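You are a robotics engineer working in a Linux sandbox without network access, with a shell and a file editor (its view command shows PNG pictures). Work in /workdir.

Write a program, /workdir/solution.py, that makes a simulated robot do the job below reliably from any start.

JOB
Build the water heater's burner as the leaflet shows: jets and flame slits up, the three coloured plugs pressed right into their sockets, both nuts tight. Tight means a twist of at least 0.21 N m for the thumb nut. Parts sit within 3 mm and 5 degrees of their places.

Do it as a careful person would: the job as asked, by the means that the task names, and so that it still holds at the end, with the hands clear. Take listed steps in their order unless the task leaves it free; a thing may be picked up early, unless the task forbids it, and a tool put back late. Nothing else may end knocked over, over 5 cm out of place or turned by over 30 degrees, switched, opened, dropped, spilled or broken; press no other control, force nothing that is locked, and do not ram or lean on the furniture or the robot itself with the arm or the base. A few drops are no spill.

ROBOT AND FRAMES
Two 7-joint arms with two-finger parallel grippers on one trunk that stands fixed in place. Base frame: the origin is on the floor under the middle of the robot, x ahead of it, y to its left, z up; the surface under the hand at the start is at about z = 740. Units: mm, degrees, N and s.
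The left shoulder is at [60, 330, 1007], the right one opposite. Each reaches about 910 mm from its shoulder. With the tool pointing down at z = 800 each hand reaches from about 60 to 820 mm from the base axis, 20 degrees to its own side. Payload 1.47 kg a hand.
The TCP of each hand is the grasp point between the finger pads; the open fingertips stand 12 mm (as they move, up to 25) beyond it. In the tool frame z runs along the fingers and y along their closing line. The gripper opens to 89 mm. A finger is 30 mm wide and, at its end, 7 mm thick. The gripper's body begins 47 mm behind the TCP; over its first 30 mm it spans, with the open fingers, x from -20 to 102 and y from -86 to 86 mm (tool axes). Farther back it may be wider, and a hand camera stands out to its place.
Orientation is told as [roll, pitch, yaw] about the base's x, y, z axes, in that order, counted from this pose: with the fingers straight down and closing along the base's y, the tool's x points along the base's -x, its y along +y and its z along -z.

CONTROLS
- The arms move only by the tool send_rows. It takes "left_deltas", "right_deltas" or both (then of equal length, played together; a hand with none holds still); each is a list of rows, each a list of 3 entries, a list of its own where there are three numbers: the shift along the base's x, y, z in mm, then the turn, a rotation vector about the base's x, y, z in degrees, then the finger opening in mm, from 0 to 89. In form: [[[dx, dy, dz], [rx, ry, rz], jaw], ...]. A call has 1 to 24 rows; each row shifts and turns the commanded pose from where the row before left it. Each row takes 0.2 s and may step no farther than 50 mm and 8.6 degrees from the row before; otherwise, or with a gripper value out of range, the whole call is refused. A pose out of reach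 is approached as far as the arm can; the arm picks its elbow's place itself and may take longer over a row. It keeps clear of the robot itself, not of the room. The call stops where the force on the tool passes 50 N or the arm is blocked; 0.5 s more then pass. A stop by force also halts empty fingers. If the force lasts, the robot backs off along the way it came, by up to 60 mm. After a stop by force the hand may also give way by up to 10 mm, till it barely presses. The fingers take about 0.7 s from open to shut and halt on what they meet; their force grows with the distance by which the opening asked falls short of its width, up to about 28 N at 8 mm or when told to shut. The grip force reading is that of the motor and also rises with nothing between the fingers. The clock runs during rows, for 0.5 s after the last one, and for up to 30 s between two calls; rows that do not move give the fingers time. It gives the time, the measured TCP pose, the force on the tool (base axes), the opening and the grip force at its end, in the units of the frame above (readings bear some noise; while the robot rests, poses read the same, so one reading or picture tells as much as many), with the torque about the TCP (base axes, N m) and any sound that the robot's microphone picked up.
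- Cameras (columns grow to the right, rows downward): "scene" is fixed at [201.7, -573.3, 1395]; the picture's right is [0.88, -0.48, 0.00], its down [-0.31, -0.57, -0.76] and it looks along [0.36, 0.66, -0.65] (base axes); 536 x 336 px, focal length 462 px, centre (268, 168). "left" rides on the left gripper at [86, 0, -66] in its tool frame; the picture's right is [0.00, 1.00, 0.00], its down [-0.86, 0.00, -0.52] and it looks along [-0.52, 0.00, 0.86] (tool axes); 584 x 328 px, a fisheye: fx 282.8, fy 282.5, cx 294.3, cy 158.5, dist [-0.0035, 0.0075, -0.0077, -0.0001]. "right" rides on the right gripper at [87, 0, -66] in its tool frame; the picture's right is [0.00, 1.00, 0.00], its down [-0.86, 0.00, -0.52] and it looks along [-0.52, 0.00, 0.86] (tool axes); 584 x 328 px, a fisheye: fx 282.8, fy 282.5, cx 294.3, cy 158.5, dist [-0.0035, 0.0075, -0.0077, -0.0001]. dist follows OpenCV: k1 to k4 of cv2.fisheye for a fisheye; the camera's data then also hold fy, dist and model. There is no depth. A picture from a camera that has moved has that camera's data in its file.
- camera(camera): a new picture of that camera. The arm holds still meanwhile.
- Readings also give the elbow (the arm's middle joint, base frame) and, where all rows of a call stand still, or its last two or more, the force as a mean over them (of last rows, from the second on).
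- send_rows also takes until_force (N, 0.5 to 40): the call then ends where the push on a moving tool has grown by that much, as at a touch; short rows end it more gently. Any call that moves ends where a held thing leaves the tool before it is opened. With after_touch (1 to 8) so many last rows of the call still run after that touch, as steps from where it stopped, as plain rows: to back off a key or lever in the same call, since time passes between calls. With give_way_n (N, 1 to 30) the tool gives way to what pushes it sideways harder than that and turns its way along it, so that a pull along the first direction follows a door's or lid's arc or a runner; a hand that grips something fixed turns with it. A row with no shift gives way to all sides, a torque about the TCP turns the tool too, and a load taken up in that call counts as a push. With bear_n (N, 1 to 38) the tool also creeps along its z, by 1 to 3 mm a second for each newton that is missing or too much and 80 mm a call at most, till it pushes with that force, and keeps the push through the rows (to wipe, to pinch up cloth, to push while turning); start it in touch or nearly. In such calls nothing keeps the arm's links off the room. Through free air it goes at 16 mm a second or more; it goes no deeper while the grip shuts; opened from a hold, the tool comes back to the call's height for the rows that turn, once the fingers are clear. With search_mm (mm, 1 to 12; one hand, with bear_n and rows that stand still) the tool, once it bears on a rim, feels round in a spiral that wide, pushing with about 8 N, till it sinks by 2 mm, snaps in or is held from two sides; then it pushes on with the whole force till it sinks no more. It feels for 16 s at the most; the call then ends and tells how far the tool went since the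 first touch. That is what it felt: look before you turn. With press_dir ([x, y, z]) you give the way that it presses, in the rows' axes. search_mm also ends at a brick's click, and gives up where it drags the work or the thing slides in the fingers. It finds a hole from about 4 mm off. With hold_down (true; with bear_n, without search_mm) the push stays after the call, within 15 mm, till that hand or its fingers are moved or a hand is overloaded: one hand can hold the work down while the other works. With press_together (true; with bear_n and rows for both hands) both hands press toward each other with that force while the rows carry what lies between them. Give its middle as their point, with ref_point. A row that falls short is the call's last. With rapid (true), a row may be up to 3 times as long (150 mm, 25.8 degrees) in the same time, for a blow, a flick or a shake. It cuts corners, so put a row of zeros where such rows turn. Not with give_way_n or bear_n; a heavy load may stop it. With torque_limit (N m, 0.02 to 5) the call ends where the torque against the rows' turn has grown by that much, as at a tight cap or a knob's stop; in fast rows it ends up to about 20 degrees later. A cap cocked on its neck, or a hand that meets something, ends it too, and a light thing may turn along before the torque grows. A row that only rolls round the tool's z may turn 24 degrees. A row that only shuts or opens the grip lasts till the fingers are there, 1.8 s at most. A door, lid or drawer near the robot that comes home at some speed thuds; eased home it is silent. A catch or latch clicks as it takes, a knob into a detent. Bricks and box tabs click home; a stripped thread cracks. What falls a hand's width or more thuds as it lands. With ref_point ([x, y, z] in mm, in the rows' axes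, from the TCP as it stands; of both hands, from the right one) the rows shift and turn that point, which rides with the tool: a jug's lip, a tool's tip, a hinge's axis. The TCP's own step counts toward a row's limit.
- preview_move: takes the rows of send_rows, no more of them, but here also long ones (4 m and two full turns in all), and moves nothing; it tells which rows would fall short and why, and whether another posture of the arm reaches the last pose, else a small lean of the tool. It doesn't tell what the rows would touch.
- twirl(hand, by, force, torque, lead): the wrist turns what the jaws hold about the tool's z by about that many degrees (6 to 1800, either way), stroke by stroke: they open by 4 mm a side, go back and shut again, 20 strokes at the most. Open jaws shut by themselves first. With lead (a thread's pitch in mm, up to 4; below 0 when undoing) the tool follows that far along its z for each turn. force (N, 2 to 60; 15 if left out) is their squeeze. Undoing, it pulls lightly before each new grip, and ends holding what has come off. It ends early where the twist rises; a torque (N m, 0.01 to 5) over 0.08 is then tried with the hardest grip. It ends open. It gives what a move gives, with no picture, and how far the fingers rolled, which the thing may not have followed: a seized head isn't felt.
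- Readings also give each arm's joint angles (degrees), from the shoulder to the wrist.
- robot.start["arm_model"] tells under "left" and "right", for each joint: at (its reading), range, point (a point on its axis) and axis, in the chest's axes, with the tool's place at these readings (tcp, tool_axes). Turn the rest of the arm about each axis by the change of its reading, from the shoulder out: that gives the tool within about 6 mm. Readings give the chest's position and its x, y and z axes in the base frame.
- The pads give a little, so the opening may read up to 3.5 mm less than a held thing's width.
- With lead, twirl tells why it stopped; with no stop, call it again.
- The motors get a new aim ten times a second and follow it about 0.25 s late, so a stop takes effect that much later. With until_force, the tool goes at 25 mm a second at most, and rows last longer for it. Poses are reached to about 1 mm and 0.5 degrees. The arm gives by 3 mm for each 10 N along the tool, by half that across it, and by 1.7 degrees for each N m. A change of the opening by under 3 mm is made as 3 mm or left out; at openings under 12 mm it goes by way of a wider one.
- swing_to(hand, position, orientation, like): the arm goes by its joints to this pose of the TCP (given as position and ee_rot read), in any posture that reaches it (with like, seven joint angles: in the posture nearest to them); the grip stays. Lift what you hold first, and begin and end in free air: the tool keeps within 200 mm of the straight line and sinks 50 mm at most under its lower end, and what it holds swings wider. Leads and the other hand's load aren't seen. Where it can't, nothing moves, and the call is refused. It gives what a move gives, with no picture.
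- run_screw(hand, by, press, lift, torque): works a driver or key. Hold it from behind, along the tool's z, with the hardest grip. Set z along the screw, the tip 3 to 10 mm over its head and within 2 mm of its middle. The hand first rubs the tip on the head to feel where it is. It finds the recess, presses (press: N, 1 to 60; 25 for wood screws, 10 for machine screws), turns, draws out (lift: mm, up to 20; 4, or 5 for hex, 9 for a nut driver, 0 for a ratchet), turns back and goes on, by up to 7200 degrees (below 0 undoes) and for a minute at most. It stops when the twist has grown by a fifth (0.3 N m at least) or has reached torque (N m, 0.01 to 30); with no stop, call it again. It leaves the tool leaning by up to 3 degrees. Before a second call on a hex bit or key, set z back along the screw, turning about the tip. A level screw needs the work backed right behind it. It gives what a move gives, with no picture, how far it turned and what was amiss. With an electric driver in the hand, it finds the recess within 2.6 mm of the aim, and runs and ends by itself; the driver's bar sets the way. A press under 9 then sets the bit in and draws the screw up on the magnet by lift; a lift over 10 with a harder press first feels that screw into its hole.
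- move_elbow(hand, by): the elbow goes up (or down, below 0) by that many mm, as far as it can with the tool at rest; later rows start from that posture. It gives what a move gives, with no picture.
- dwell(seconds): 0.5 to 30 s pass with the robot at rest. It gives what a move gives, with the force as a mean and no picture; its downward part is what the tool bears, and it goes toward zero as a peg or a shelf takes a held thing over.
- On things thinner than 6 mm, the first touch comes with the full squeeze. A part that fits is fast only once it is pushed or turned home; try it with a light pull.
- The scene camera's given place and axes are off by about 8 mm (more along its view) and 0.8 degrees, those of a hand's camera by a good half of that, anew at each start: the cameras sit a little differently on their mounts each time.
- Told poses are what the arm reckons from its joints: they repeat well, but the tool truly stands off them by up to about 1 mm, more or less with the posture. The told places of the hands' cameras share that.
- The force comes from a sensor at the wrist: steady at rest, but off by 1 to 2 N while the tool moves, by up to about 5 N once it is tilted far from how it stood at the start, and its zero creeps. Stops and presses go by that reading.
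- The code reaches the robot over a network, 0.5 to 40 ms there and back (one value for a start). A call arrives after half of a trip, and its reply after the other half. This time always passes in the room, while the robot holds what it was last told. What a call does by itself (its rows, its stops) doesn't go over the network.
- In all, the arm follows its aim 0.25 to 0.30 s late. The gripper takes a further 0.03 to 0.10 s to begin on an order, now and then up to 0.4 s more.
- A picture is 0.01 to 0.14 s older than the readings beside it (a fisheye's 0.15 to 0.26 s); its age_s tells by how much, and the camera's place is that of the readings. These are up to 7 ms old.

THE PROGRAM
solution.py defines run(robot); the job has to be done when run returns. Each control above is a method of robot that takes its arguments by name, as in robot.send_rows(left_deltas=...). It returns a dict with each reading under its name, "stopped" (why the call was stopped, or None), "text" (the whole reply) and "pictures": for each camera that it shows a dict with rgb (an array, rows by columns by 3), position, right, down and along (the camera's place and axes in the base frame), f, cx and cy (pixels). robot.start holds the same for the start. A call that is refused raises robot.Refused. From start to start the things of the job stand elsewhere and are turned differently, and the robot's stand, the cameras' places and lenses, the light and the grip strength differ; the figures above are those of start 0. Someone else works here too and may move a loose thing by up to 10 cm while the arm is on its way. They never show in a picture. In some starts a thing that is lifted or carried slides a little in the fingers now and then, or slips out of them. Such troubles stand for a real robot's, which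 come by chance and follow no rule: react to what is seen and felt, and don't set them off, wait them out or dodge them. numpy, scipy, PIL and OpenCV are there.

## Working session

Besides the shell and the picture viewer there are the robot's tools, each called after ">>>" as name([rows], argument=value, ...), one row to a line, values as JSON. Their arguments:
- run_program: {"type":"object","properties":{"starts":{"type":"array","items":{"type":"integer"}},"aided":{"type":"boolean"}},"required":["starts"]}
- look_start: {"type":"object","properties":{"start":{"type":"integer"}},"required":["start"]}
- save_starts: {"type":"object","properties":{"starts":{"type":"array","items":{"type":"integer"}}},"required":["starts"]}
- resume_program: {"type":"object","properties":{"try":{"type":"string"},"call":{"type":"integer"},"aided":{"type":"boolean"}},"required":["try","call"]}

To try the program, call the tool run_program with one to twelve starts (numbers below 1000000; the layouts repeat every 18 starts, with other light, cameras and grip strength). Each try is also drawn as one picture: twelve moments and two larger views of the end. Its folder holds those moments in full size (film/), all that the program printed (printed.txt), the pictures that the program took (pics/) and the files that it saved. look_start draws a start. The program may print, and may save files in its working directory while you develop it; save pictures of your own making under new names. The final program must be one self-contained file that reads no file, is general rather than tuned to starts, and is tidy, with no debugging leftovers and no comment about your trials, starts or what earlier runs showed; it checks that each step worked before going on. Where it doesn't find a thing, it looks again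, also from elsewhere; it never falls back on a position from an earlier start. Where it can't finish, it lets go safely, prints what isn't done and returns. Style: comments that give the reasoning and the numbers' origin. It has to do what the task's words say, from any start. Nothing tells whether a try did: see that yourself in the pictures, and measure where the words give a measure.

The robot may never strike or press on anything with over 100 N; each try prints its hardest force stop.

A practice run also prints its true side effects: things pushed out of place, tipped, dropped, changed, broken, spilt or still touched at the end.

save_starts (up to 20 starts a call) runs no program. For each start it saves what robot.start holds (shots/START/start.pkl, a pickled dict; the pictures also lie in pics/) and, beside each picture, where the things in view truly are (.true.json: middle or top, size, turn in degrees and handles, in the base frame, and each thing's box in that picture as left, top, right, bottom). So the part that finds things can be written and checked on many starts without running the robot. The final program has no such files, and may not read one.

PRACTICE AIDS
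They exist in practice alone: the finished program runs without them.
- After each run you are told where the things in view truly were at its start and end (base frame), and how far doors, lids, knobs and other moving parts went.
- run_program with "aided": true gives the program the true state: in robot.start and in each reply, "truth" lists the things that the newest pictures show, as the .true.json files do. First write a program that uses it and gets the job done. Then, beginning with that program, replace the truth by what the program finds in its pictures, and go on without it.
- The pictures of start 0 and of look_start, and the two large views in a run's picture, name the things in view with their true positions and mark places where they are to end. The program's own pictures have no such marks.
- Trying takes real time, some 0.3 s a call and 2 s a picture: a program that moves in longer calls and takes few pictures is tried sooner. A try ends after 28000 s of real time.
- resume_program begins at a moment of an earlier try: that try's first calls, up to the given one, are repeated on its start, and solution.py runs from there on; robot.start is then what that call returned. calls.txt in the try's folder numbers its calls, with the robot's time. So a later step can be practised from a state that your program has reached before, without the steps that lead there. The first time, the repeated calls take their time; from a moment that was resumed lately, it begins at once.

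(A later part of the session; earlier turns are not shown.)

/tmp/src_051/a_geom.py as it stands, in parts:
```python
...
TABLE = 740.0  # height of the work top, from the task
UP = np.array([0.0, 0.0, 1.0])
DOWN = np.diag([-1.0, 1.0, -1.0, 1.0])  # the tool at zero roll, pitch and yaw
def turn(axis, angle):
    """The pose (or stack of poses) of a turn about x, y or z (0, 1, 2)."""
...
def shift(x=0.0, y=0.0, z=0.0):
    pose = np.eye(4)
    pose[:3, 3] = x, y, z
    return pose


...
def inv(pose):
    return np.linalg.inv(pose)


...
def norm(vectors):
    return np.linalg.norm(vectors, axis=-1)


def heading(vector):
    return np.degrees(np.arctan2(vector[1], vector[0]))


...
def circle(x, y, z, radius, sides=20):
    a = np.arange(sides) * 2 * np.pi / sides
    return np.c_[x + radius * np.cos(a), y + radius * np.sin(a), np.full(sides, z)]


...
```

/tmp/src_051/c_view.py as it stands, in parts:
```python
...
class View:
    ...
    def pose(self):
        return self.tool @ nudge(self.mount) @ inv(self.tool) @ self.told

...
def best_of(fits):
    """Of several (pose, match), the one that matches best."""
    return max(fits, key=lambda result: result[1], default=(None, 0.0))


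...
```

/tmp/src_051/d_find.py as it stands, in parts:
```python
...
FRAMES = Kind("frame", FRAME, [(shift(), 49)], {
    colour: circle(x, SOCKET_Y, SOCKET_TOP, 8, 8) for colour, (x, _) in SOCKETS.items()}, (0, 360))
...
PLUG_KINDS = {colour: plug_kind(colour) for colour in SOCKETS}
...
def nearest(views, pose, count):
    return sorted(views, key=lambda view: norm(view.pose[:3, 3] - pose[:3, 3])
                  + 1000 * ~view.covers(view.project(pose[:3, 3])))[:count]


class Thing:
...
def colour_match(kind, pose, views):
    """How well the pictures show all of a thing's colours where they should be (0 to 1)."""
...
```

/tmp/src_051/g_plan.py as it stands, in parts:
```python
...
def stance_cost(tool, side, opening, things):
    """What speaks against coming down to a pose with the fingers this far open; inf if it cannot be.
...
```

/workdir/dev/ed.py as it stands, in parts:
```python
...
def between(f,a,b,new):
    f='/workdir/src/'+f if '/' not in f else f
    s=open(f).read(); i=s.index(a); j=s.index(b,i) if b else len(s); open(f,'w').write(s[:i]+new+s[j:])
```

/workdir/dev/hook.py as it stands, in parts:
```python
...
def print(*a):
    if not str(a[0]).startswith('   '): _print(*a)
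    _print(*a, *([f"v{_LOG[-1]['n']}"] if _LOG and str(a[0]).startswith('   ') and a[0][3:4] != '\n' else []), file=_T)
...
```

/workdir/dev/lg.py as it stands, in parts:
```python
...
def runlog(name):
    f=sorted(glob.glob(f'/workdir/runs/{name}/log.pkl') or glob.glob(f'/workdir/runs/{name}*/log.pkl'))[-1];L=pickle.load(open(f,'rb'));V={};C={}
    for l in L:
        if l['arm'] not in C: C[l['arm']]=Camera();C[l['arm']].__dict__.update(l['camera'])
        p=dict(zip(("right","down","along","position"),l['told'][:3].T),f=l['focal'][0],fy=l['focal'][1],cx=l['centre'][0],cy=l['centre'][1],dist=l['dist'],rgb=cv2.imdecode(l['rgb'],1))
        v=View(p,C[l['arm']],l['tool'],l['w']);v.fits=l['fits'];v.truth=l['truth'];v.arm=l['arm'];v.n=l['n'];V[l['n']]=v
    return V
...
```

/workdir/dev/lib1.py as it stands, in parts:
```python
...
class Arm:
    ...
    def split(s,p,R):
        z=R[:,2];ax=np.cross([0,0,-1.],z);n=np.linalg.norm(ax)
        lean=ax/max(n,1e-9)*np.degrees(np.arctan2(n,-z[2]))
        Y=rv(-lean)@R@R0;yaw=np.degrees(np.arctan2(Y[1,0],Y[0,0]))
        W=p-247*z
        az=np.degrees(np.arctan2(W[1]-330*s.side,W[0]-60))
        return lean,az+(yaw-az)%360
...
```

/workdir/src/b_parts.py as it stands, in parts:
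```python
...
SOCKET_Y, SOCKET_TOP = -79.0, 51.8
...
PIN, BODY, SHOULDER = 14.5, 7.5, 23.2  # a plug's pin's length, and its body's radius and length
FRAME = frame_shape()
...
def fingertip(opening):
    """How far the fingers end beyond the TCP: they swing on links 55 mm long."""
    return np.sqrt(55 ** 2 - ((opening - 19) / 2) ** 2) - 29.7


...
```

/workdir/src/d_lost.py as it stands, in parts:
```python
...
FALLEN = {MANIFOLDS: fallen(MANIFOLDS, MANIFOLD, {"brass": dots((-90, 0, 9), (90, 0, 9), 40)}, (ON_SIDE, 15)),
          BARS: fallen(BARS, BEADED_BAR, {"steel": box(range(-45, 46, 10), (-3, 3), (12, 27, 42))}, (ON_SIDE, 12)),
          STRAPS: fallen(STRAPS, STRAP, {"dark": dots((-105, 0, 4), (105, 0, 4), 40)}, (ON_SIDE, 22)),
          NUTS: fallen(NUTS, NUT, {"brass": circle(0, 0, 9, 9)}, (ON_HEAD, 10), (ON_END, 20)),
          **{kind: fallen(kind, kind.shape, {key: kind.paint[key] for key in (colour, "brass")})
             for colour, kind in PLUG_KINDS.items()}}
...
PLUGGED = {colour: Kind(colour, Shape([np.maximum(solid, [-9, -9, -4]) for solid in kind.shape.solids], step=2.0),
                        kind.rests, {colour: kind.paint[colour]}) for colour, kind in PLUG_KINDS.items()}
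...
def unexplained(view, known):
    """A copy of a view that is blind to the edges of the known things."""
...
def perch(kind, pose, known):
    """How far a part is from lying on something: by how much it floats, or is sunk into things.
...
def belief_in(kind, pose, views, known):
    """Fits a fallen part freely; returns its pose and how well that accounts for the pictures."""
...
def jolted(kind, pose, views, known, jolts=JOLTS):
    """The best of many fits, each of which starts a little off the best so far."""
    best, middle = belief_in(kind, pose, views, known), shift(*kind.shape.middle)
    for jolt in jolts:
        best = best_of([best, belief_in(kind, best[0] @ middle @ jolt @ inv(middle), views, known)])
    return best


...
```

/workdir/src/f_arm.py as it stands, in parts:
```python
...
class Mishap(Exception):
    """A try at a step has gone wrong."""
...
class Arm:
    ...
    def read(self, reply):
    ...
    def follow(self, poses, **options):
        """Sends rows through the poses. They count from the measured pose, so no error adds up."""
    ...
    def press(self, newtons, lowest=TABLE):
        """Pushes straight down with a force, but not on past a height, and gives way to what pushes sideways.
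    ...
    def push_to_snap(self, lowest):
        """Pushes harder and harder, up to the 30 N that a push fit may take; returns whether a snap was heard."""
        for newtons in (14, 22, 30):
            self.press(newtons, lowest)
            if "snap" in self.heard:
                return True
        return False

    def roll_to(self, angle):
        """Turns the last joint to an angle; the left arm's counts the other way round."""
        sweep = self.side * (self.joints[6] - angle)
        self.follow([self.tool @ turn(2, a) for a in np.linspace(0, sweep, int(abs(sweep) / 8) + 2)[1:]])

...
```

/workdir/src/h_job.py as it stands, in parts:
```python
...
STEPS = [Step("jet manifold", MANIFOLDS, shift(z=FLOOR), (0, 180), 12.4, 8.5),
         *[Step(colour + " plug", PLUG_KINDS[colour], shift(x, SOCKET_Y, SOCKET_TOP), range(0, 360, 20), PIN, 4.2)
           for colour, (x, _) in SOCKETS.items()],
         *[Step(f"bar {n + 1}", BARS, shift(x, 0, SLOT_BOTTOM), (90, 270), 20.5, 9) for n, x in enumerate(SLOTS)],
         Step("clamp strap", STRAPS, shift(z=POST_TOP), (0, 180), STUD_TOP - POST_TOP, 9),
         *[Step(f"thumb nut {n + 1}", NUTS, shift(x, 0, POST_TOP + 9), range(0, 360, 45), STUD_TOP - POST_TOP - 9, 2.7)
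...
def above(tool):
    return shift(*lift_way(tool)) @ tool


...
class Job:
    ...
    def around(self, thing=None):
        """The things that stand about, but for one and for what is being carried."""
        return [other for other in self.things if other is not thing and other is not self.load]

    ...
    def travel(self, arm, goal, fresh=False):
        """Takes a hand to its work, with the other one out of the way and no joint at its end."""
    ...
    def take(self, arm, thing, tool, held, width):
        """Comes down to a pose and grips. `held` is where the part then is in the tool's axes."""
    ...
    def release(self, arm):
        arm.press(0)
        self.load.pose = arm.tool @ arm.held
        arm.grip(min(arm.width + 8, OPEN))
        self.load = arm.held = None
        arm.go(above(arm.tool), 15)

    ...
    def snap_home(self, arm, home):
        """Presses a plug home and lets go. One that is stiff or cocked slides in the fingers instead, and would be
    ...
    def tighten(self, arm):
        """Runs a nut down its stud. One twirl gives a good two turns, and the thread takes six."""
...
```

```bash
cd /workdir; cat > /tmp/e3.py <<'EOF'
exec(open('dev/ed.py').read())
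between('f_arm.py', '    def push_to_snap(self, lowest):', '    def roll_to(', '''    def push_to_snap(self, lowest):
        """Pushes harder and harder till a snap is heard; a push fit may take up to 30 N. A plug that leans
        binds in its fit, so the harder pushes end with a wiggle of a few degrees."""
        for newtons, wiggle in ((14, 0), (22, 1.5), (30, 2.5)):
            self.press(newtons, lowest)
            if wiggle and "snap" not in self.heard:
                self.follow([shift(*spot) @ self.tool for spot in (*circle(0, 0, 0, wiggle, 8), (0, 0, 0))])
            if "snap" in self.heard:
                break

''')
between('h_job.py', '        snapped = arm.push_to_snap(home', '    def tighten(self, arm):', '''        arm.push_to_snap(home[2, 3] - 2)
        self.release(arm)
        if "snap" not in arm.heard:
            width = np.ptp(plug.shape.solids[2][:, 0])
            tools = shift(*seated[:3, 3] + (SHOULDER + fingertip(width)) * UP) @ turn(2, range(0, 360, 30)) @ DOWN
            tool = min(tools, key=lambda tool: stance_cost(tool, arm.side, arm.jaw, self.around(plug)))
            self.travel(arm, above(tool))
            self.take(arm, plug, shift(z=9) @ tool, inv(tool) @ seated, width)
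            arm.push_to_snap(tool[2, 3] - 5)
            print("   shoulder", arm.heard, (arm.tool - tool)[:3, 3])
            self.release(arm)
        if "snap" not in arm.heard:
            raise Mishap("the plug did not snap home")

''')
EOF
python3 /tmp/e3.py
cat > /tmp/x_p.py <<'EOF'
def _run(robot):
    job = Job(robot)
    arm = min(job.arms.values(), key=lambda a: a.tool[2, 3]); arm.jaw = 0
    def truth(tag):
        r = robot.camera(camera=arm.name); t = r['truth']; t = t['things'] if isinstance(t, dict) else t
        t = [x for x in t if x['name'] in ('flame probe', 'spark plug', 'pilot nozzle', 'burner frame')]
        print(tag, arm.tool[:3, 3], arm.width, arm.heard, [(x['name'], x['centre']) for x in t]); return t
    t = truth('a'); p = min(t, key=lambda x: norm(np.array(x['centre']) - arm.tool[:3, 3]))
    kind = PLUG_KINDS[{'flame probe': 'red', 'spark plug': 'white', 'pilot nozzle': 'blue'}[p['name']]]
    plug = Thing(kind.shape, shift(*p['centre']) @ shift(z=-15.4), kind)
    job.things = [plug]; job.load = plug; arm.held = arm.taken = inv(arm.tool) @ plug.pose
    arm.unloaded = np.zeros(3)
    if arm.width > 12:
        job.snap_home(arm, shift(z=TABLE + SOCKET_TOP - plug.pose[2, 3]) @ arm.tool)
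    else:
        arm.push_to_snap(arm.tool[2, 3] - 14); job.release(arm)
    truth('z')
EOF
python3 dev/build.py dev/hook.py /tmp/x_p.py; grep -n "j0.0" runs/053_start3033/trace.txt | grep "n3 d\[0. 0. 0.\]" | grep "w9.2\|w2.4\|w5.5" | cut -c1-60
```

```text
351:  #294 l send_ n3 d[0. 0. 0.] j0.0 {} -> p[544.3 -58.1 8
619:  #514 l send_ n3 d[0. 0. 0.] j0.0 {} -> p[545.1 -99.7 8
929:  #734 l send_ n3 d[0. 0. 0.] j0.0 {} -> p[ 542.5 -139.6
```

>>> resume_program(try="051_start3033", call=390, aided=true)

```text
start 3033: the program ran to its end; ended at 725 s after 45 calls; force stops 0; side effects: none; picture: runs/054_start3033/film.png
truly, at the start (base frame, mm): burner frame middle [605.0, -100.0, 794.0], turned -90.0 degrees; jet manifold middle [717.0, -104.0, 753.0], turned -91.0 degrees; burner bar middle [573.0, 171.0, 775.0], turned -116.0 degrees; burner bar middle [558.0, 141.0, 775.0], turned -116.0 degrees; burner bar middle [543.0, 111.0, 775.0], turned -116.0 degrees; burner bar middle [595.0, -318.0, 775.0], turned -97.0 degrees; burner bar middle [591.0, -351.0, 775.0], turned -97.0 degrees; burner bar middle [587.0, -385.0, 775.0], turned -97.0 degrees; clamp strap middle [782.0, -75.0, 756.0], turned -94.0 degrees; thumb nut middle [698.0, 120.0, 747.0], turned -55.0 degrees; thumb nut middle [664.0, 62.0, 747.0], turned -173.0 degrees; pilot nozzle middle [624.0, -257.0, 747.0], turned 175.0 degrees; spark plug middle [799.0, -251.0, 747.0], turned -55.0 degrees; flame probe middle [784.0, -354.0, 747.0], turned 177.0 degrees; pepper pot middle [388.0, 265.0, 769.0], turned 90.0 degrees; vinegar bottle middle [498.0, 260.0, 793.0], turned -90.0 degrees
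truly, at the end (base frame, mm): burner frame middle [605.0, -100.0, 794.0], turned -90.0 degrees; jet manifold middle [622.0, -100.0, 757.0], turned 90.0 degrees; burner bar middle [573.0, 171.0, 775.0], turned -116.0 degrees; burner bar middle [558.0, 141.0, 775.0], turned -116.0 degrees; burner bar middle [543.0, 111.0, 775.0], turned -116.0 degrees; burner bar middle [595.0, -318.0, 775.0], turned -97.0 degrees; burner bar middle [591.0, -351.0, 775.0], turned -97.0 degrees; burner bar middle [587.0, -385.0, 775.0], turned -97.0 degrees; clamp strap middle [782.0, -75.0, 756.0], turned -94.0 degrees; thumb nut middle [698.0, 120.0, 747.0], turned -55.0 degrees; thumb nut middle [664.0, 62.0, 747.0], turned -173.0 degrees; pilot nozzle middle [544.0, -100.0, 807.0], turned -117.0 degrees; spark plug middle [544.0, -60.0, 807.0], turned 112.0 degrees; flame probe middle [543.0, -139.0, 807.0], turned 41.0 degrees; slotted block middle [591.0, -351.0, 751.0], turned -97.0 degrees; probe block middle [698.0, -300.0, 751.0], turned -90.0 degrees
a [ 523.5 -150.4  821.2] 14.8  [('burner frame', [605.0, -100.0, 794.0]), ('pilot nozzle', [544.0, -100.0, 807.0]), ('spark plug', [544.0, -60.0, 807.0]), ('flame probe', [544.0, -140.0, 815.0])]
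z [ 542.8 -139.9  894.5] 12.8 heard: snap [('burner frame', [605.0, -100.0, 794.0]), ('pilot nozzle', [544.0, -100.0, 807.0]), ('spark plug', [544.0, -60.0, 807.0]), ('flame probe', [543.0, -139.0, 807.0])]
real s 59
```

>>> resume_program(try="053_start3028", call=797, aided=true)

```text
start 3028: the program ran to its end; ended at 1486 s after 22 calls; force stops 0; side effects: none; picture: runs/055_start3028/film.png
truly, at the start (base frame, mm): burner frame middle [517.0, -166.0, 794.0], turned 18.0 degrees; jet manifold middle [735.0, -141.0, 753.0], turned -94.0 degrees; burner bar middle [474.0, 86.0, 775.0], turned -115.0 degrees; burner bar middle [459.0, 55.0, 775.0], turned -115.0 degrees; burner bar middle [445.0, 24.0, 775.0], turned -115.0 degrees; burner bar middle [596.0, -372.0, 775.0], turned -90.0 degrees; burner bar middle [596.0, -406.0, 775.0], turned -90.0 degrees; burner bar middle [596.0, -440.0, 775.0], turned -90.0 degrees; clamp strap middle [807.0, -147.0, 756.0], turned -89.0 degrees; thumb nut middle [615.0, 86.0, 747.0], turned 53.0 degrees; thumb nut middle [702.0, 27.0, 747.0], turned 86.0 degrees; pilot nozzle middle [769.0, -309.0, 747.0], turned -8.0 degrees; spark plug middle [857.0, -390.0, 747.0], turned 146.0 degrees; flame probe middle [761.0, -379.0, 747.0], turned 106.0 degrees; filter housing middle [553.0, -500.0, 793.0], turned 90.0 degrees; slotted block middle [459.0, 55.0, 751.0], turned -115.0 degrees
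truly, at the end (base frame, mm): burner frame middle [516.0, -166.0, 794.0], turned 17.0 degrees; jet manifold middle [511.0, -149.0, 757.0], turned -162.0 degrees; burner bar middle [474.0, 86.0, 775.0], turned -115.0 degrees; burner bar middle [459.0, 55.0, 775.0], turned -115.0 degrees; burner bar middle [445.0, 24.0, 775.0], turned -115.0 degrees; burner bar middle [596.0, -372.0, 775.0], turned -90.0 degrees; burner bar middle [596.0, -406.0, 775.0], turned -90.0 degrees; burner bar middle [596.0, -440.0, 775.0], turned -90.0 degrees; clamp strap middle [807.0, -147.0, 756.0], turned -89.0 degrees; thumb nut middle [615.0, 86.0, 747.0], turned 53.0 degrees; thumb nut middle [702.0, 27.0, 747.0], turned 86.0 degrees; pilot nozzle middle [535.0, -225.0, 807.0], turned -52.0 degrees; spark plug middle [496.0, -237.0, 807.0], turned -76.0 degrees; flame probe middle [572.0, -213.0, 807.0], turned -37.0 degrees; probe block middle [698.0, -350.0, 751.0], turned -90.0 degrees; slotted block middle [596.0, -406.0, 751.0], turned -90.0 degrees
a [ 572.1 -212.2  849.6] 5.5  [('burner frame', [516.0, -166.0, 794.0]), ('pilot nozzle', [535.0, -225.0, 807.0]), ('spark plug', [496.0, -237.0, 807.0]), ('flame probe', [573.0, -212.0, 815.0])]
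z [ 572.1 -212.9  889.1] 14.1 heard: snap [('burner frame', [516.0, -166.0, 794.0]), ('pilot nozzle', [535.0, -225.0, 807.0]), ('spark plug', [496.0, -237.0, 807.0]), ('flame probe', [572.0, -213.0, 807.0])]
real s 29
```

```bash
cd /workdir; cut -c1-140 runs/054_start3033/trace.txt | tail -45; cut -c1-140 runs/055_start3028/trace.txt | tail -18
```

```text
  #4 l send_ n4 d[-0.4  0.7 -2.2] j0.0 {} -> p[ 524.6 -150.2  818.8] F[-4.8  2.6  8.1] T[0.16, -0.03, 0.17] w14.8 
  #5 l send_ n4 d[-0.6  0.6 -1.4] j0.0 {} -> p[ 524.5 -150.   818.7] F[-3.7  1.5  8.7] T[0.14, -0.07, 0.13] w14.8 
  #6 l send_ n4 d[-0.4  0.4 -1.3] j0.0 {} -> p[ 524.5 -150.   818.6] F[-4.   1.9 10.2] T[0.16, -0.06, 0.15] w14.8 
  #7 l send_ n4 d[-0.6  0.4 -0.9] j0.0 {} -> p[ 524.6 -149.9  818.4] F[-2.7  1.6 10.8] T[0.16, -0.12, 0.12] w14.8 
  #8 l send_ n4 d[-0.3  0.4 -0.8] j0.0 {} -> p[ 524.7 -149.8  818.1] F[-3.  2. 12.] T[0.17, -0.14, 0.13] w14.8 
  #9 l send_ n4 d[-0.5  0.4 -0.4] j0.0 {} -> p[ 524.6 -149.6  817.7] F[-1.1  1.  11.1] T[0.14, -0.18, 0.08] w14.8 
  #10 l send_ n4 d[ 0.6  0.6 -3. ] j0.0 {} -> p[ 524.7 -149.4  817. ] F[-3.2  1.2 13.8] T[0.18, -0.15, 0.12] w14.8 
  #11 l send_ n4 d[-0.1  0.5 -2.1] j0.0 {} -> p[ 524.6 -149.3  815.5] F[-2.2  1.1 15.2] T[0.16, -0.18, 0.12] w14.8 
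  #12 l send_ n4 d[ 0.   0.4 -1.8] j0.0 {} -> p[ 524.5 -149.2  813.5] F[-2.3  0.8 15.4] T[0.18, -0.22, 0.1] w14.8 
  #13 l send_ n4 d[-0.   0.4 -1.7] j0.0 {} -> p[ 524.8 -149.3  812.3] F[-2.6  1.  15.9] T[0.21, -0.23, 0.1] w14.8 
  #14 l send_ n4 d[-0.1  0.4 -1.6] j0.0 {} -> p[ 525.  -149.   811.2] F[-2.7  0.3 16.5] T[0.21, -0.22, 0.11] w14.8 
  #15 l send_ n9 d[0. 0. 0.] j0.0 {} -> p[ 524.7 -149.2  810.5] F[-2.7  0.4 16.1] T[0.19, -0.21, 0.08] w14.8 
  #16 l send_ n9 d[0. 0. 0.] j0.0 {} -> p[ 524.7 -149.2  810.2] F[-2.2 -0.1 14.8] T[0.16, -0.19, 0.08] w14.8 
  #17 l send_ n4 d[-1.7 -0.7  4.4] j0.0 {} -> p[ 524.7 -149.1  810.2] F[ 2.5 -2.6  8.3] T[0.01, -0.19, -0.01] w14.8 
  #18 l send_ n4 d[-0.1 -0.8  2.3] j0.0 {} -> p[ 524.6 -149.1  810.3] F[ 4.3 -3.2  4.1] T[-0.04, -0.16, -0.04] w14.8 
  #19 l send_ n4 d[ 0.6 -0.7  1. ] j0.0 {} -> p[ 524.7 -149.2  810.3] F[ 2.2 -0.9  5.1] T[-0.01, -0.11, 0.01] w14.8 
  #20 l send_ n4 d[ 0.1 -0.3  1.3] j0.0 {} -> p[ 524.7 -149.2  810.3] F[ 3.4 -1.8  2.1] T[-0.06, -0.11, -0.01] w14.8 
  #21 l send_ n4 d[ 0.6 -0.3  0.4] j0.0 {} -> p[ 524.7 -149.2  810.3] F[ 3.3 -2.   2.2] T[-0.04, -0.09, 0.0] w14.8 
  #22 l send_ n4 d[ 0.5 -0.4  0.5] j0.0 {} -> p[ 524.7 -149.2  810.3] F[ 2.5 -1.6  2.1] T[-0.06, -0.09, 0.0] w14.8 
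  #23 l send_ n4 d[ 0.4 -0.3  0.5] j0.0 {} -> p[ 524.7 -149.2  810.3] F[ 2.4 -1.6  2.2] T[-0.05, -0.08, -0.01] w14.8 
  #24 l send_ n4 d[ 0.3 -0.3  0.5] j0.0 {} -> p[ 524.8 -149.4  810.4] F[ 1.5 -0.5  2.8] T[0.0, -0.06, 0.04] w14.8 
  #25 l send_ n3 d[0. 0. 0.] j22.8 {} -> p[ 524.  -148.9  808. ] F[ 0.3 -0.4  0. ] T[0.0, 0.05, 0.07] w22.8 
  #26 l send_ n4 d[ 0.1 -0.2 50. ] j22.8 {} -> p[ 523.1 -149.   858.5] F[ 0.4 -0.1 -0.1] T[-0.04, 0.06, 0.05] w22.8 
  #27 l send_ n19 d[20.9  9.  31.4] j22.8 {} -> p[ 544.2 -139.   890.4] F[ 0.1 -0.4  0.1] T[0.02, 0.01, 0.03] w22.8  q[-118  -50  147   60  
  #28 l send_ n1 d[ -0.2  -1.  -11.5] j22.8 {} -> p[ 544.3 -140.3  879.2] F[0.  0.  0.3] T[-0.03, 0.01, 0.01] w22.8 
  #29 l send_ n11 d[ -0.3   0.3 -30.3] j22.8 {'until_force': 5} -> p[ 544.7 -140.   847.9] F[ 0.2 -0.2  0. ] T[0.0, 0.02, 0.03] w22.8 
  #30 l send_ n3 d[0. 0. 0.] j0.0 {} -> p[ 544.6 -140.1  848.1] F[-0.3 -0.2  0.2] T[-0.03, 0.01, 0.04] w5.2 
  #31 l send_ n4 d[-0.1 -0.  -5. ] j0.0 {} -> p[ 544.7 -141.   847.9] F[-2.3  1.2  6.8] T[0.07, 0.11, 0.04] w5.2 
  #32 l send_ n4 d[-0.4  0.2 -2.6] j0.0 {} -> p[ 544.6 -140.8  847.8] F[-1.6  0.2  9.1] T[0.04, 0.07, 0.03] w5.2 
  #33 l send_ n4 d[-0.3  0.  -1.8] j0.0 {} -> p[ 544.6 -141.1  846.9] F[-1.8  0.7 10.5] T[0.03, 0.1, 0.03] w5.2 
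  #34 l send_ n4 d[-0.3  0.1 -1.3] j0.0 {} -> p[ 544.6 -141.   846.4] F[-2.5  0.8 11.1] T[0.07, 0.05, 0.03] w5.2 
  #35 l send_ n4 d[-0.4  0.1 -1. ] j0.0 {} -> p[ 544.6 -141.1  846.2] F[-2.9  1.5 12.8] T[0.06, 0.09, 0.04] w5.2 
  #36 l send_ n4 d[-0.5  0.3 -0.4] j0.0 {} -> p[ 544.3 -141.2  844.6] F[-1.1  0.4 10.2] T[0.04, 0.02, 0.03] w5.2 
      heard: snap
  #37 l send_ n4 d[-0.2  0.1 -1.4] j0.0 {} -> p[ 544.3 -141.2  844.6] F[-1.5  1.1 12.2] T[0.04, 0.06, 0.03] w5.2 
   shoulder heard: snap [ 0.3 -1.2  4.7]
  #38 l send_ n4 d[-0.3  0.2  4.4] j0.0 {} -> p[ 543.3 -140.5  844.5] F[ 0.8 -1.   5.3] T[-0.01, -0.04, 0.03] w5.2 
  #39 l send_ n4 d[ 0.1 -0.2  1.9] j0.0 {} -> p[ 543.1 -140.5  844.5] F[ 1.5 -0.5  4.1] T[-0.02, -0.06, 0.03] w5.2 
  #40 l send_ n4 d[ 0.3 -0.1  1.5] j0.0 {} -> p[ 543.1 -140.2  844.5] F[ 1.4 -1.2  2.9] T[-0.02, -0.04, 0.01] w5.2 
  #41 l send_ n4 d[ 0.3 -0.2  1. ] j0.0 {} -> p[ 542.9 -140.1  844.5] F[ 2.4 -1.3  2.1] T[-0.02, -0.07, 0.02] w5.2 
  #42 l send_ n4 d[ 0.4 -0.2  0.8] j0.0 {} -> p[ 542.9 -140.2  844.5] F[ 0.8 -0.7  1.1] T[0.0, -0.06, 0.02] w5.2 
  #43 l send_ n3 d[0. 0. 0.] j13.2 {} -> p[ 542.9 -140.2  844.5] F[ 0.2 -0.1  0.1] T[-0.01, 0.04, 0.02] w12.8 
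  #44 l send_ n4 d[ 0.  0. 50.] j13.2 {} -> p[ 542.8 -139.9  894.5] F[ 0.  -0.1  0. ] T[-0.01, 0.0, 0.01] w12.8 
z [ 542.8 -139.9  894.5] 12.8 heard: snap [('burner frame', [605.0, -100.0, 794.0]), ('pilot nozzle', [544.0, -100.0, 807.0]), ('spark plug'
real s 59
  #7 r send_ n4 d[-0.2 -0.2 -3.3] j0.0 {} -> p[ 574.6 -212.6  846.6] F[-1.6 -0.8 15.7] T[-0.03, 0.01, -0.02] w5.5 
  #8 r send_ n4 d[-0.3 -0.1 -2.3] j0.0 {} -> p[ 574.9 -212.7  845.5] F[-3.4 -1.1 18.9] T[-0.05, 0.03, -0.02] w5.5 
  #9 r send_ n4 d[-0.6 -0.2 -1.1] j0.0 {} -> p[ 575.  -212.8  845.4] F[-2.1 -0.7 19.6] T[-0.02, 0.07, -0.02] w5.5 
  #10 r send_ n4 d[-0.4 -0.1 -0.9] j0.0 {} -> p[ 575.1 -212.9  845.3] F[-3.1 -0.9 21.4] T[-0.02, 0.08, -0.03] w5.5 
  #11 r send_ n4 d[-0.6 -0.2 -0.2] j0.0 {} -> p[ 574.9 -212.9  845.3] F[-0.4 -1.  20.4] T[-0.03, 0.0, -0.02] w5.5 
  #12 r send_ n9 d[0. 0. 0.] j0.0 {} -> p[ 572.4 -213.3  839.2] F[-1.7  0.4 13.6] T[-0.02, 0.06, -0.01] w5.5 
      heard: snap
  #13 r send_ n4 d[-0.3  0.1  4.9] j0.0 {} -> p[ 572.1 -213.3  839.3] F[3.2 0.4 4.4] T[-0.01, -0.11, -0.01] w5.5 
  #14 r send_ n4 d[0.6 0.1 1.6] j0.0 {} -> p[ 571.9 -213.4  839.3] F[3.3 1.5 2.8] T[0.02, -0.08, -0.01] w5.5 
  #15 r send_ n4 d[0.6 0.3 1. ] j0.0 {} -> p[ 572.  -213.4  839.3] F[2.8 1.3 2. ] T[0.0, -0.05, -0.01] w5.5 
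  #16 r send_ n4 d[0.5 0.2 0.7] j0.0 {} -> p[ 572.1 -213.3  839.3] F[0.8 0.5 3.1] T[-0.01, 0.02, -0.01] w5.5 
  #17 r send_ n4 d[0.1 0.1 1.1] j0.0 {} -> p[ 571.9 -213.4  839.4] F[3.  1.4 0.1] T[0.02, -0.08, -0.01] w5.5 
  #18 r send_ n4 d[0.5 0.3 0. ] j0.0 {} -> p[ 571.9 -213.4  839.4] F[2.9 1.1 0.3] T[0.05, -0.09, -0.01] w5.5 
  #19 r send_ n4 d[0.5 0.2 0.1] j0.0 {} -> p[ 572.  -213.3  839.4] F[1.1 0.4 0.3] T[0.02, 0.01, -0.01] w5.5 
  #20 r send_ n3 d[0. 0. 0.] j13.5 {} -> p[ 572.  -213.4  839.4] F[-0.2  0.4 -0.2] T[-0.06, -0.03, -0.01] w14.1 
  #21 r send_ n4 d[-0.   0.1 50. ] j13.5 {} -> p[ 572.1 -212.9  889.1] F[ 0.1  0.3 -0.3] T[-0.04, 0.02, -0.01] w14.1 
z [ 572.1 -212.9  889.1] 14.1 heard: snap [('burner frame', [516.0, -166.0, 794.0]), ('pilot nozzle', [535.0, -225.0, 807.0]), ('spark plug'
real s 29
```

```bash
cd /workdir; cat > dev/t_stand.py <<'EOF'
# belief in a plug standing in each socket, from the close views of the seeks
exec(open('/workdir/dev/lg.py').read().split("if __name__")[0])
for run,ns in (('053_start3033',(229,444,668)),('053_start3028',(338,546,731,887,1203))):
    V=runlog(run)
    for k,n in enumerate(ns):
        k=min(k,2)
        F=[p for m in sorted(V) if m<=n for who,nm,p0,p,q in V[m].fits if nm=='frame'][-1];F=shift(*F[:2,3],TABLE)@turn(2,heading(F[:,0]))
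        known=[Thing(FRAME,F,FRAMES)]+[Thing(s.kind.shape,F@s.places[0],s.kind) for s in STEPS[:k+1]]
        ids=[m for m in sorted(V) if m<=n];close=[V[m] for m in ids[-4:]];far=[V[m] for m in ids[-22:-4]]
        out=[]
        for j in range(k,3):
            s=STEPS[1+j];g=F@s.places[0];kind=FALLEN[s.kind]
            kn=known+([Thing(STEPS[1+k].kind.shape,shift(z=7)@F@STEPS[1+k].places[0],STEPS[1+k].kind)] if j>k else [])
            vs=[unexplained(v,kn) for v in close+nearest(far,g,2)]
            best=best_of(belief_in(kind,shift(z=z)@g,vs,kn) for z in (0,4,8));pose,b=jolted(kind,best[0],vs,kn)
            P=PLUGGED[kind.name]
            out.append(f"{s.name[:4]} {'IN' if j==k else 'empty'} {b:.2f} at {(pose-g)[:3,3].round(1)} up {pose[2,2]:.2f} col {colour_match(P,pose,vs):.2f} perch {perch(P,pose,kn):.1f}")
        print(run,n,*out,sep='\n   ')
EOF
export OPENBLAS_NUM_THREADS=1; python3 dev/t_stand.py
```

```text
053_start3033
   229
   whit IN 0.32 at [-1.   0.   8.7] up 1.00 col 0.61 perch 4.6
   blue empty 0.04 at [-4.7 11.   4.5] up 0.96 col 0.09 perch 0.9
   red  empty 0.07 at [4.3 6.3 3.9] up 0.97 col 0.30 perch 0.7
053_start3033
   444
   blue IN 0.25 at [ 1.7 -0.5  4.8] up 1.00 col 0.25 perch 0.7
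   red  empty 0.04 at [ -6.7   3.5 -11.9] up 0.98 col 0.68 perch 13.2
053_start3033
   668
   red  IN 0.25 at [ 1.1 -0.2  6. ] up 1.00 col 0.31 perch 2.0
053_start3028
   338
   whit IN 0.41 at [0.3 1.  5.1] up 1.00 col 0.54 perch 1.1
   blue empty 0.04 at [ 0.5 -5.9  3.2] up 0.92 col 0.08 perch 3.7
   red  empty 0.04 at [  4.4  -7.  -11.2] up 0.92 col 0.72 perch 13.5
053_start3028
   546
   blue IN 0.37 at [-0.1  1.1  5.2] up 1.00 col 0.37 perch 1.1
   red  empty 0.05 at [-1.1 -5.4 -0.3] up 0.99 col 0.41 perch 5.5
053_start3028
   731
   red  IN 0.31 at [0.2 1.1 7.8] up 1.00 col 0.40 perch 3.8
053_start3028
   887
   red  IN 0.21 at [-0.7  0.6 -0.8] up 1.00 col 0.26 perch 5.8
053_start3028
   1203
   red  IN 0.20 at [-0.9 -0.7  0.3] up 0.99 col 0.30 perch 4.4
```

```bash
cd /workdir && ls && ls src dev && wc -l src/* && grep -n "PLUGGED" -r src
```

```text
dev
pics
runs
shots
solution.py
src
start0
trace.txt
dev:
build.py
bundle.py
cal.pkl
col.py
conf.py
depths.py
depths2.py
drops.py
ed.py
final.py
gaps.py
hook.py
kin.py
leaf.py
lg.py
lib0.py
lib1.py
logm.py
map0.pkl
map1.pkl
map10.pkl
map11.pkl
map12.pkl
map13.pkl
map14.pkl
map15.pkl
map16.pkl
map17.pkl
map2.pkl
map3.pkl
map4.pkl
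map5.pkl
map6.pkl
map7.pkl
map8.pkl
map9.pkl
marg.py
meas.py
mk_resume.py
mont.py
picof.py
raw.py
slides.py
sm.sh
snaps.py
state.py
survey_sol.py
sv.py
t_alike.py
t_along.py
t_along2.py
t_find.py
t_frame.py
t_held.py
t_held2.py
t_ins.py
t_ins2.py
t_lost.py
t_map.py
t_map2.py
t_plan.py
t_re.py
t_sits.py
t_sits2.py
t_slide.py
t_snap.py
t_stand.py
t_way.py
tr.sh
unused.py
v0.py
v_hand.py
v_lost.py
v_map.py
v_parts.py
x_collect.py
x_dims.py
x_drops.py
x_hand.py
x_hang.py
x_joint.py
x_prev.py
x_test.py

src:
a_geom.py
b_parts.py
c_view.py
d_find.py
d_lost.py
e_map.py
f_arm.py
g_plan.py
h_job.py
   161 src/a_geom.py
    76 src/b_parts.py
   187 src/c_view.py
   206 src/d_find.py
   131 src/d_lost.py
    78 src/e_map.py
   181 src/f_arm.py
   343 src/g_plan.py
   634 src/h_job.py
  1997 total
src/d_lost.py:28:PLUGGED = {colour: Kind(colour, Shape([np.maximum(solid, [-9, -9, -4]) for solid in kind.shape.solids], step=2.0),
src/d_lost.py:73:        kind = PLUGGED[kind.name]
```

```bash
cd /workdir && diff -r /tmp/src_051 src; cat dev/final.py
```

```text
diff -r /tmp/src_051/b_parts.py src/b_parts.py
34,35c34,35
<     shape = Shape([rod(0, 0, -PIN, 0, pin), np.r_[rod(0, 0, 0, 20.5, BODY), circle(0, 0, 23.2, 4.9)],
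<                    rod(0, 0, 23.2, 45.3, root, point)], step=2.0)
---
>     shape = Shape([rod(0, 0, -PIN, 0, pin), np.r_[rod(0, 0, 0, 20.5, BODY), circle(0, 0, SHOULDER, 4.9)],
>                    rod(0, 0, SHOULDER, 45.3, root, point)], step=2.0)
41c41
< PIN, BODY = 14.5, 7.5  # a plug's pin's length and its body's radius
---
> PIN, BODY, SHOULDER = 14.5, 7.5, 23.2  # a plug's pin's length, and its body's radius and length
diff -r /tmp/src_051/d_lost.py src/d_lost.py
26a27,29
> # A plug stands upright only in its socket, which hides all of its pin but 4 mm, give or take as much.
> PLUGGED = {colour: Kind(colour, Shape([np.maximum(solid, [-9, -9, -4]) for solid in kind.shape.solids], step=2.0),
>                         kind.rests, {colour: kind.paint[colour]}) for colour, kind in PLUG_KINDS.items()}
68a72,73
>     elif kind.name in SOCKETS and pose[2, 2] > 0.9:
>         kind = PLUGGED[kind.name]
diff -r /tmp/src_051/f_arm.py src/f_arm.py
141a142,151
>     def push_to_snap(self, lowest):
>         """Pushes harder and harder till a snap is heard; a push fit may take up to 30 N. A plug that leans
>         binds in its fit, so the harder pushes end with a wiggle of a few degrees."""
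>         for newtons, wiggle in ((14, 0), (22, 1.5), (30, 2.5)):
>             self.press(newtons, lowest)
>             if wiggle and "snap" not in self.heard:
>                 self.follow([shift(*spot) @ self.tool for spot in (*circle(0, 0, 0, wiggle, 8), (0, 0, 0))])
>             if "snap" in self.heard:
>                 break
> 
diff -r /tmp/src_051/h_job.py src/h_job.py
387,395c387,400
<         """Pushes a plug harder and harder till it snaps; push fits take up to 30 N. One that is cocked slides in
<         the fingers instead, and would be levered out if the hand went on past `home`. Let go, it stands
<         straight on its fit, 5 mm above home, and is gripped anew."""
<         plug, grip = self.load, (shift(z=5) @ home, arm.held, arm.width)
<         for _ in range(3):
<             for force in (14, 22, 30):
<                 arm.press(force, home[2, 3] - 2)
<                 if "snap" in arm.heard:
<                     return
---
>         """Presses a plug home and lets go. One that is stiff or cocked slides in the fingers instead, and would be
>         levered out if the hand went on past `home`. It is then taken by its tip from straight above, so that
>         the fingertips come to bear on its shoulder, which stands up to 9 mm high till then."""
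>         plug, seated = self.load, home @ arm.held
>         arm.push_to_snap(home[2, 3] - 2)
>         self.release(arm)
>         if "snap" not in arm.heard:
>             width = np.ptp(plug.shape.solids[2][:, 0])
>             tools = shift(*seated[:3, 3] + (SHOULDER + fingertip(width)) * UP) @ turn(2, range(0, 360, 30)) @ DOWN
>             tool = min(tools, key=lambda tool: stance_cost(tool, arm.side, arm.jaw, self.around(plug)))
>             self.travel(arm, above(tool))
>             self.take(arm, plug, shift(z=9) @ tool, inv(tool) @ seated, width)
>             arm.push_to_snap(tool[2, 3] - 5)
>             print("   shoulder", arm.heard, (arm.tool - tool)[:3, 3])
397,398c402,403
<             self.take(arm, plug, *grip)
<         raise Mishap("the plug did not snap home")
---
>         if "snap" not in arm.heard:
>             raise Mishap("the plug did not snap home")
483d487
<             self.release(arm)
# final.py: src without the debug lines -> solution.py
import glob,re
s=''.join(open(f).read() for f in sorted(glob.glob('/workdir/src/*.py')))
s=''.join(l for l in s.splitlines(True) if not l.lstrip().startswith('print("   ') and not l.rstrip().endswith('# debug'))
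open('/workdir/solution.py','w').write(s)
```

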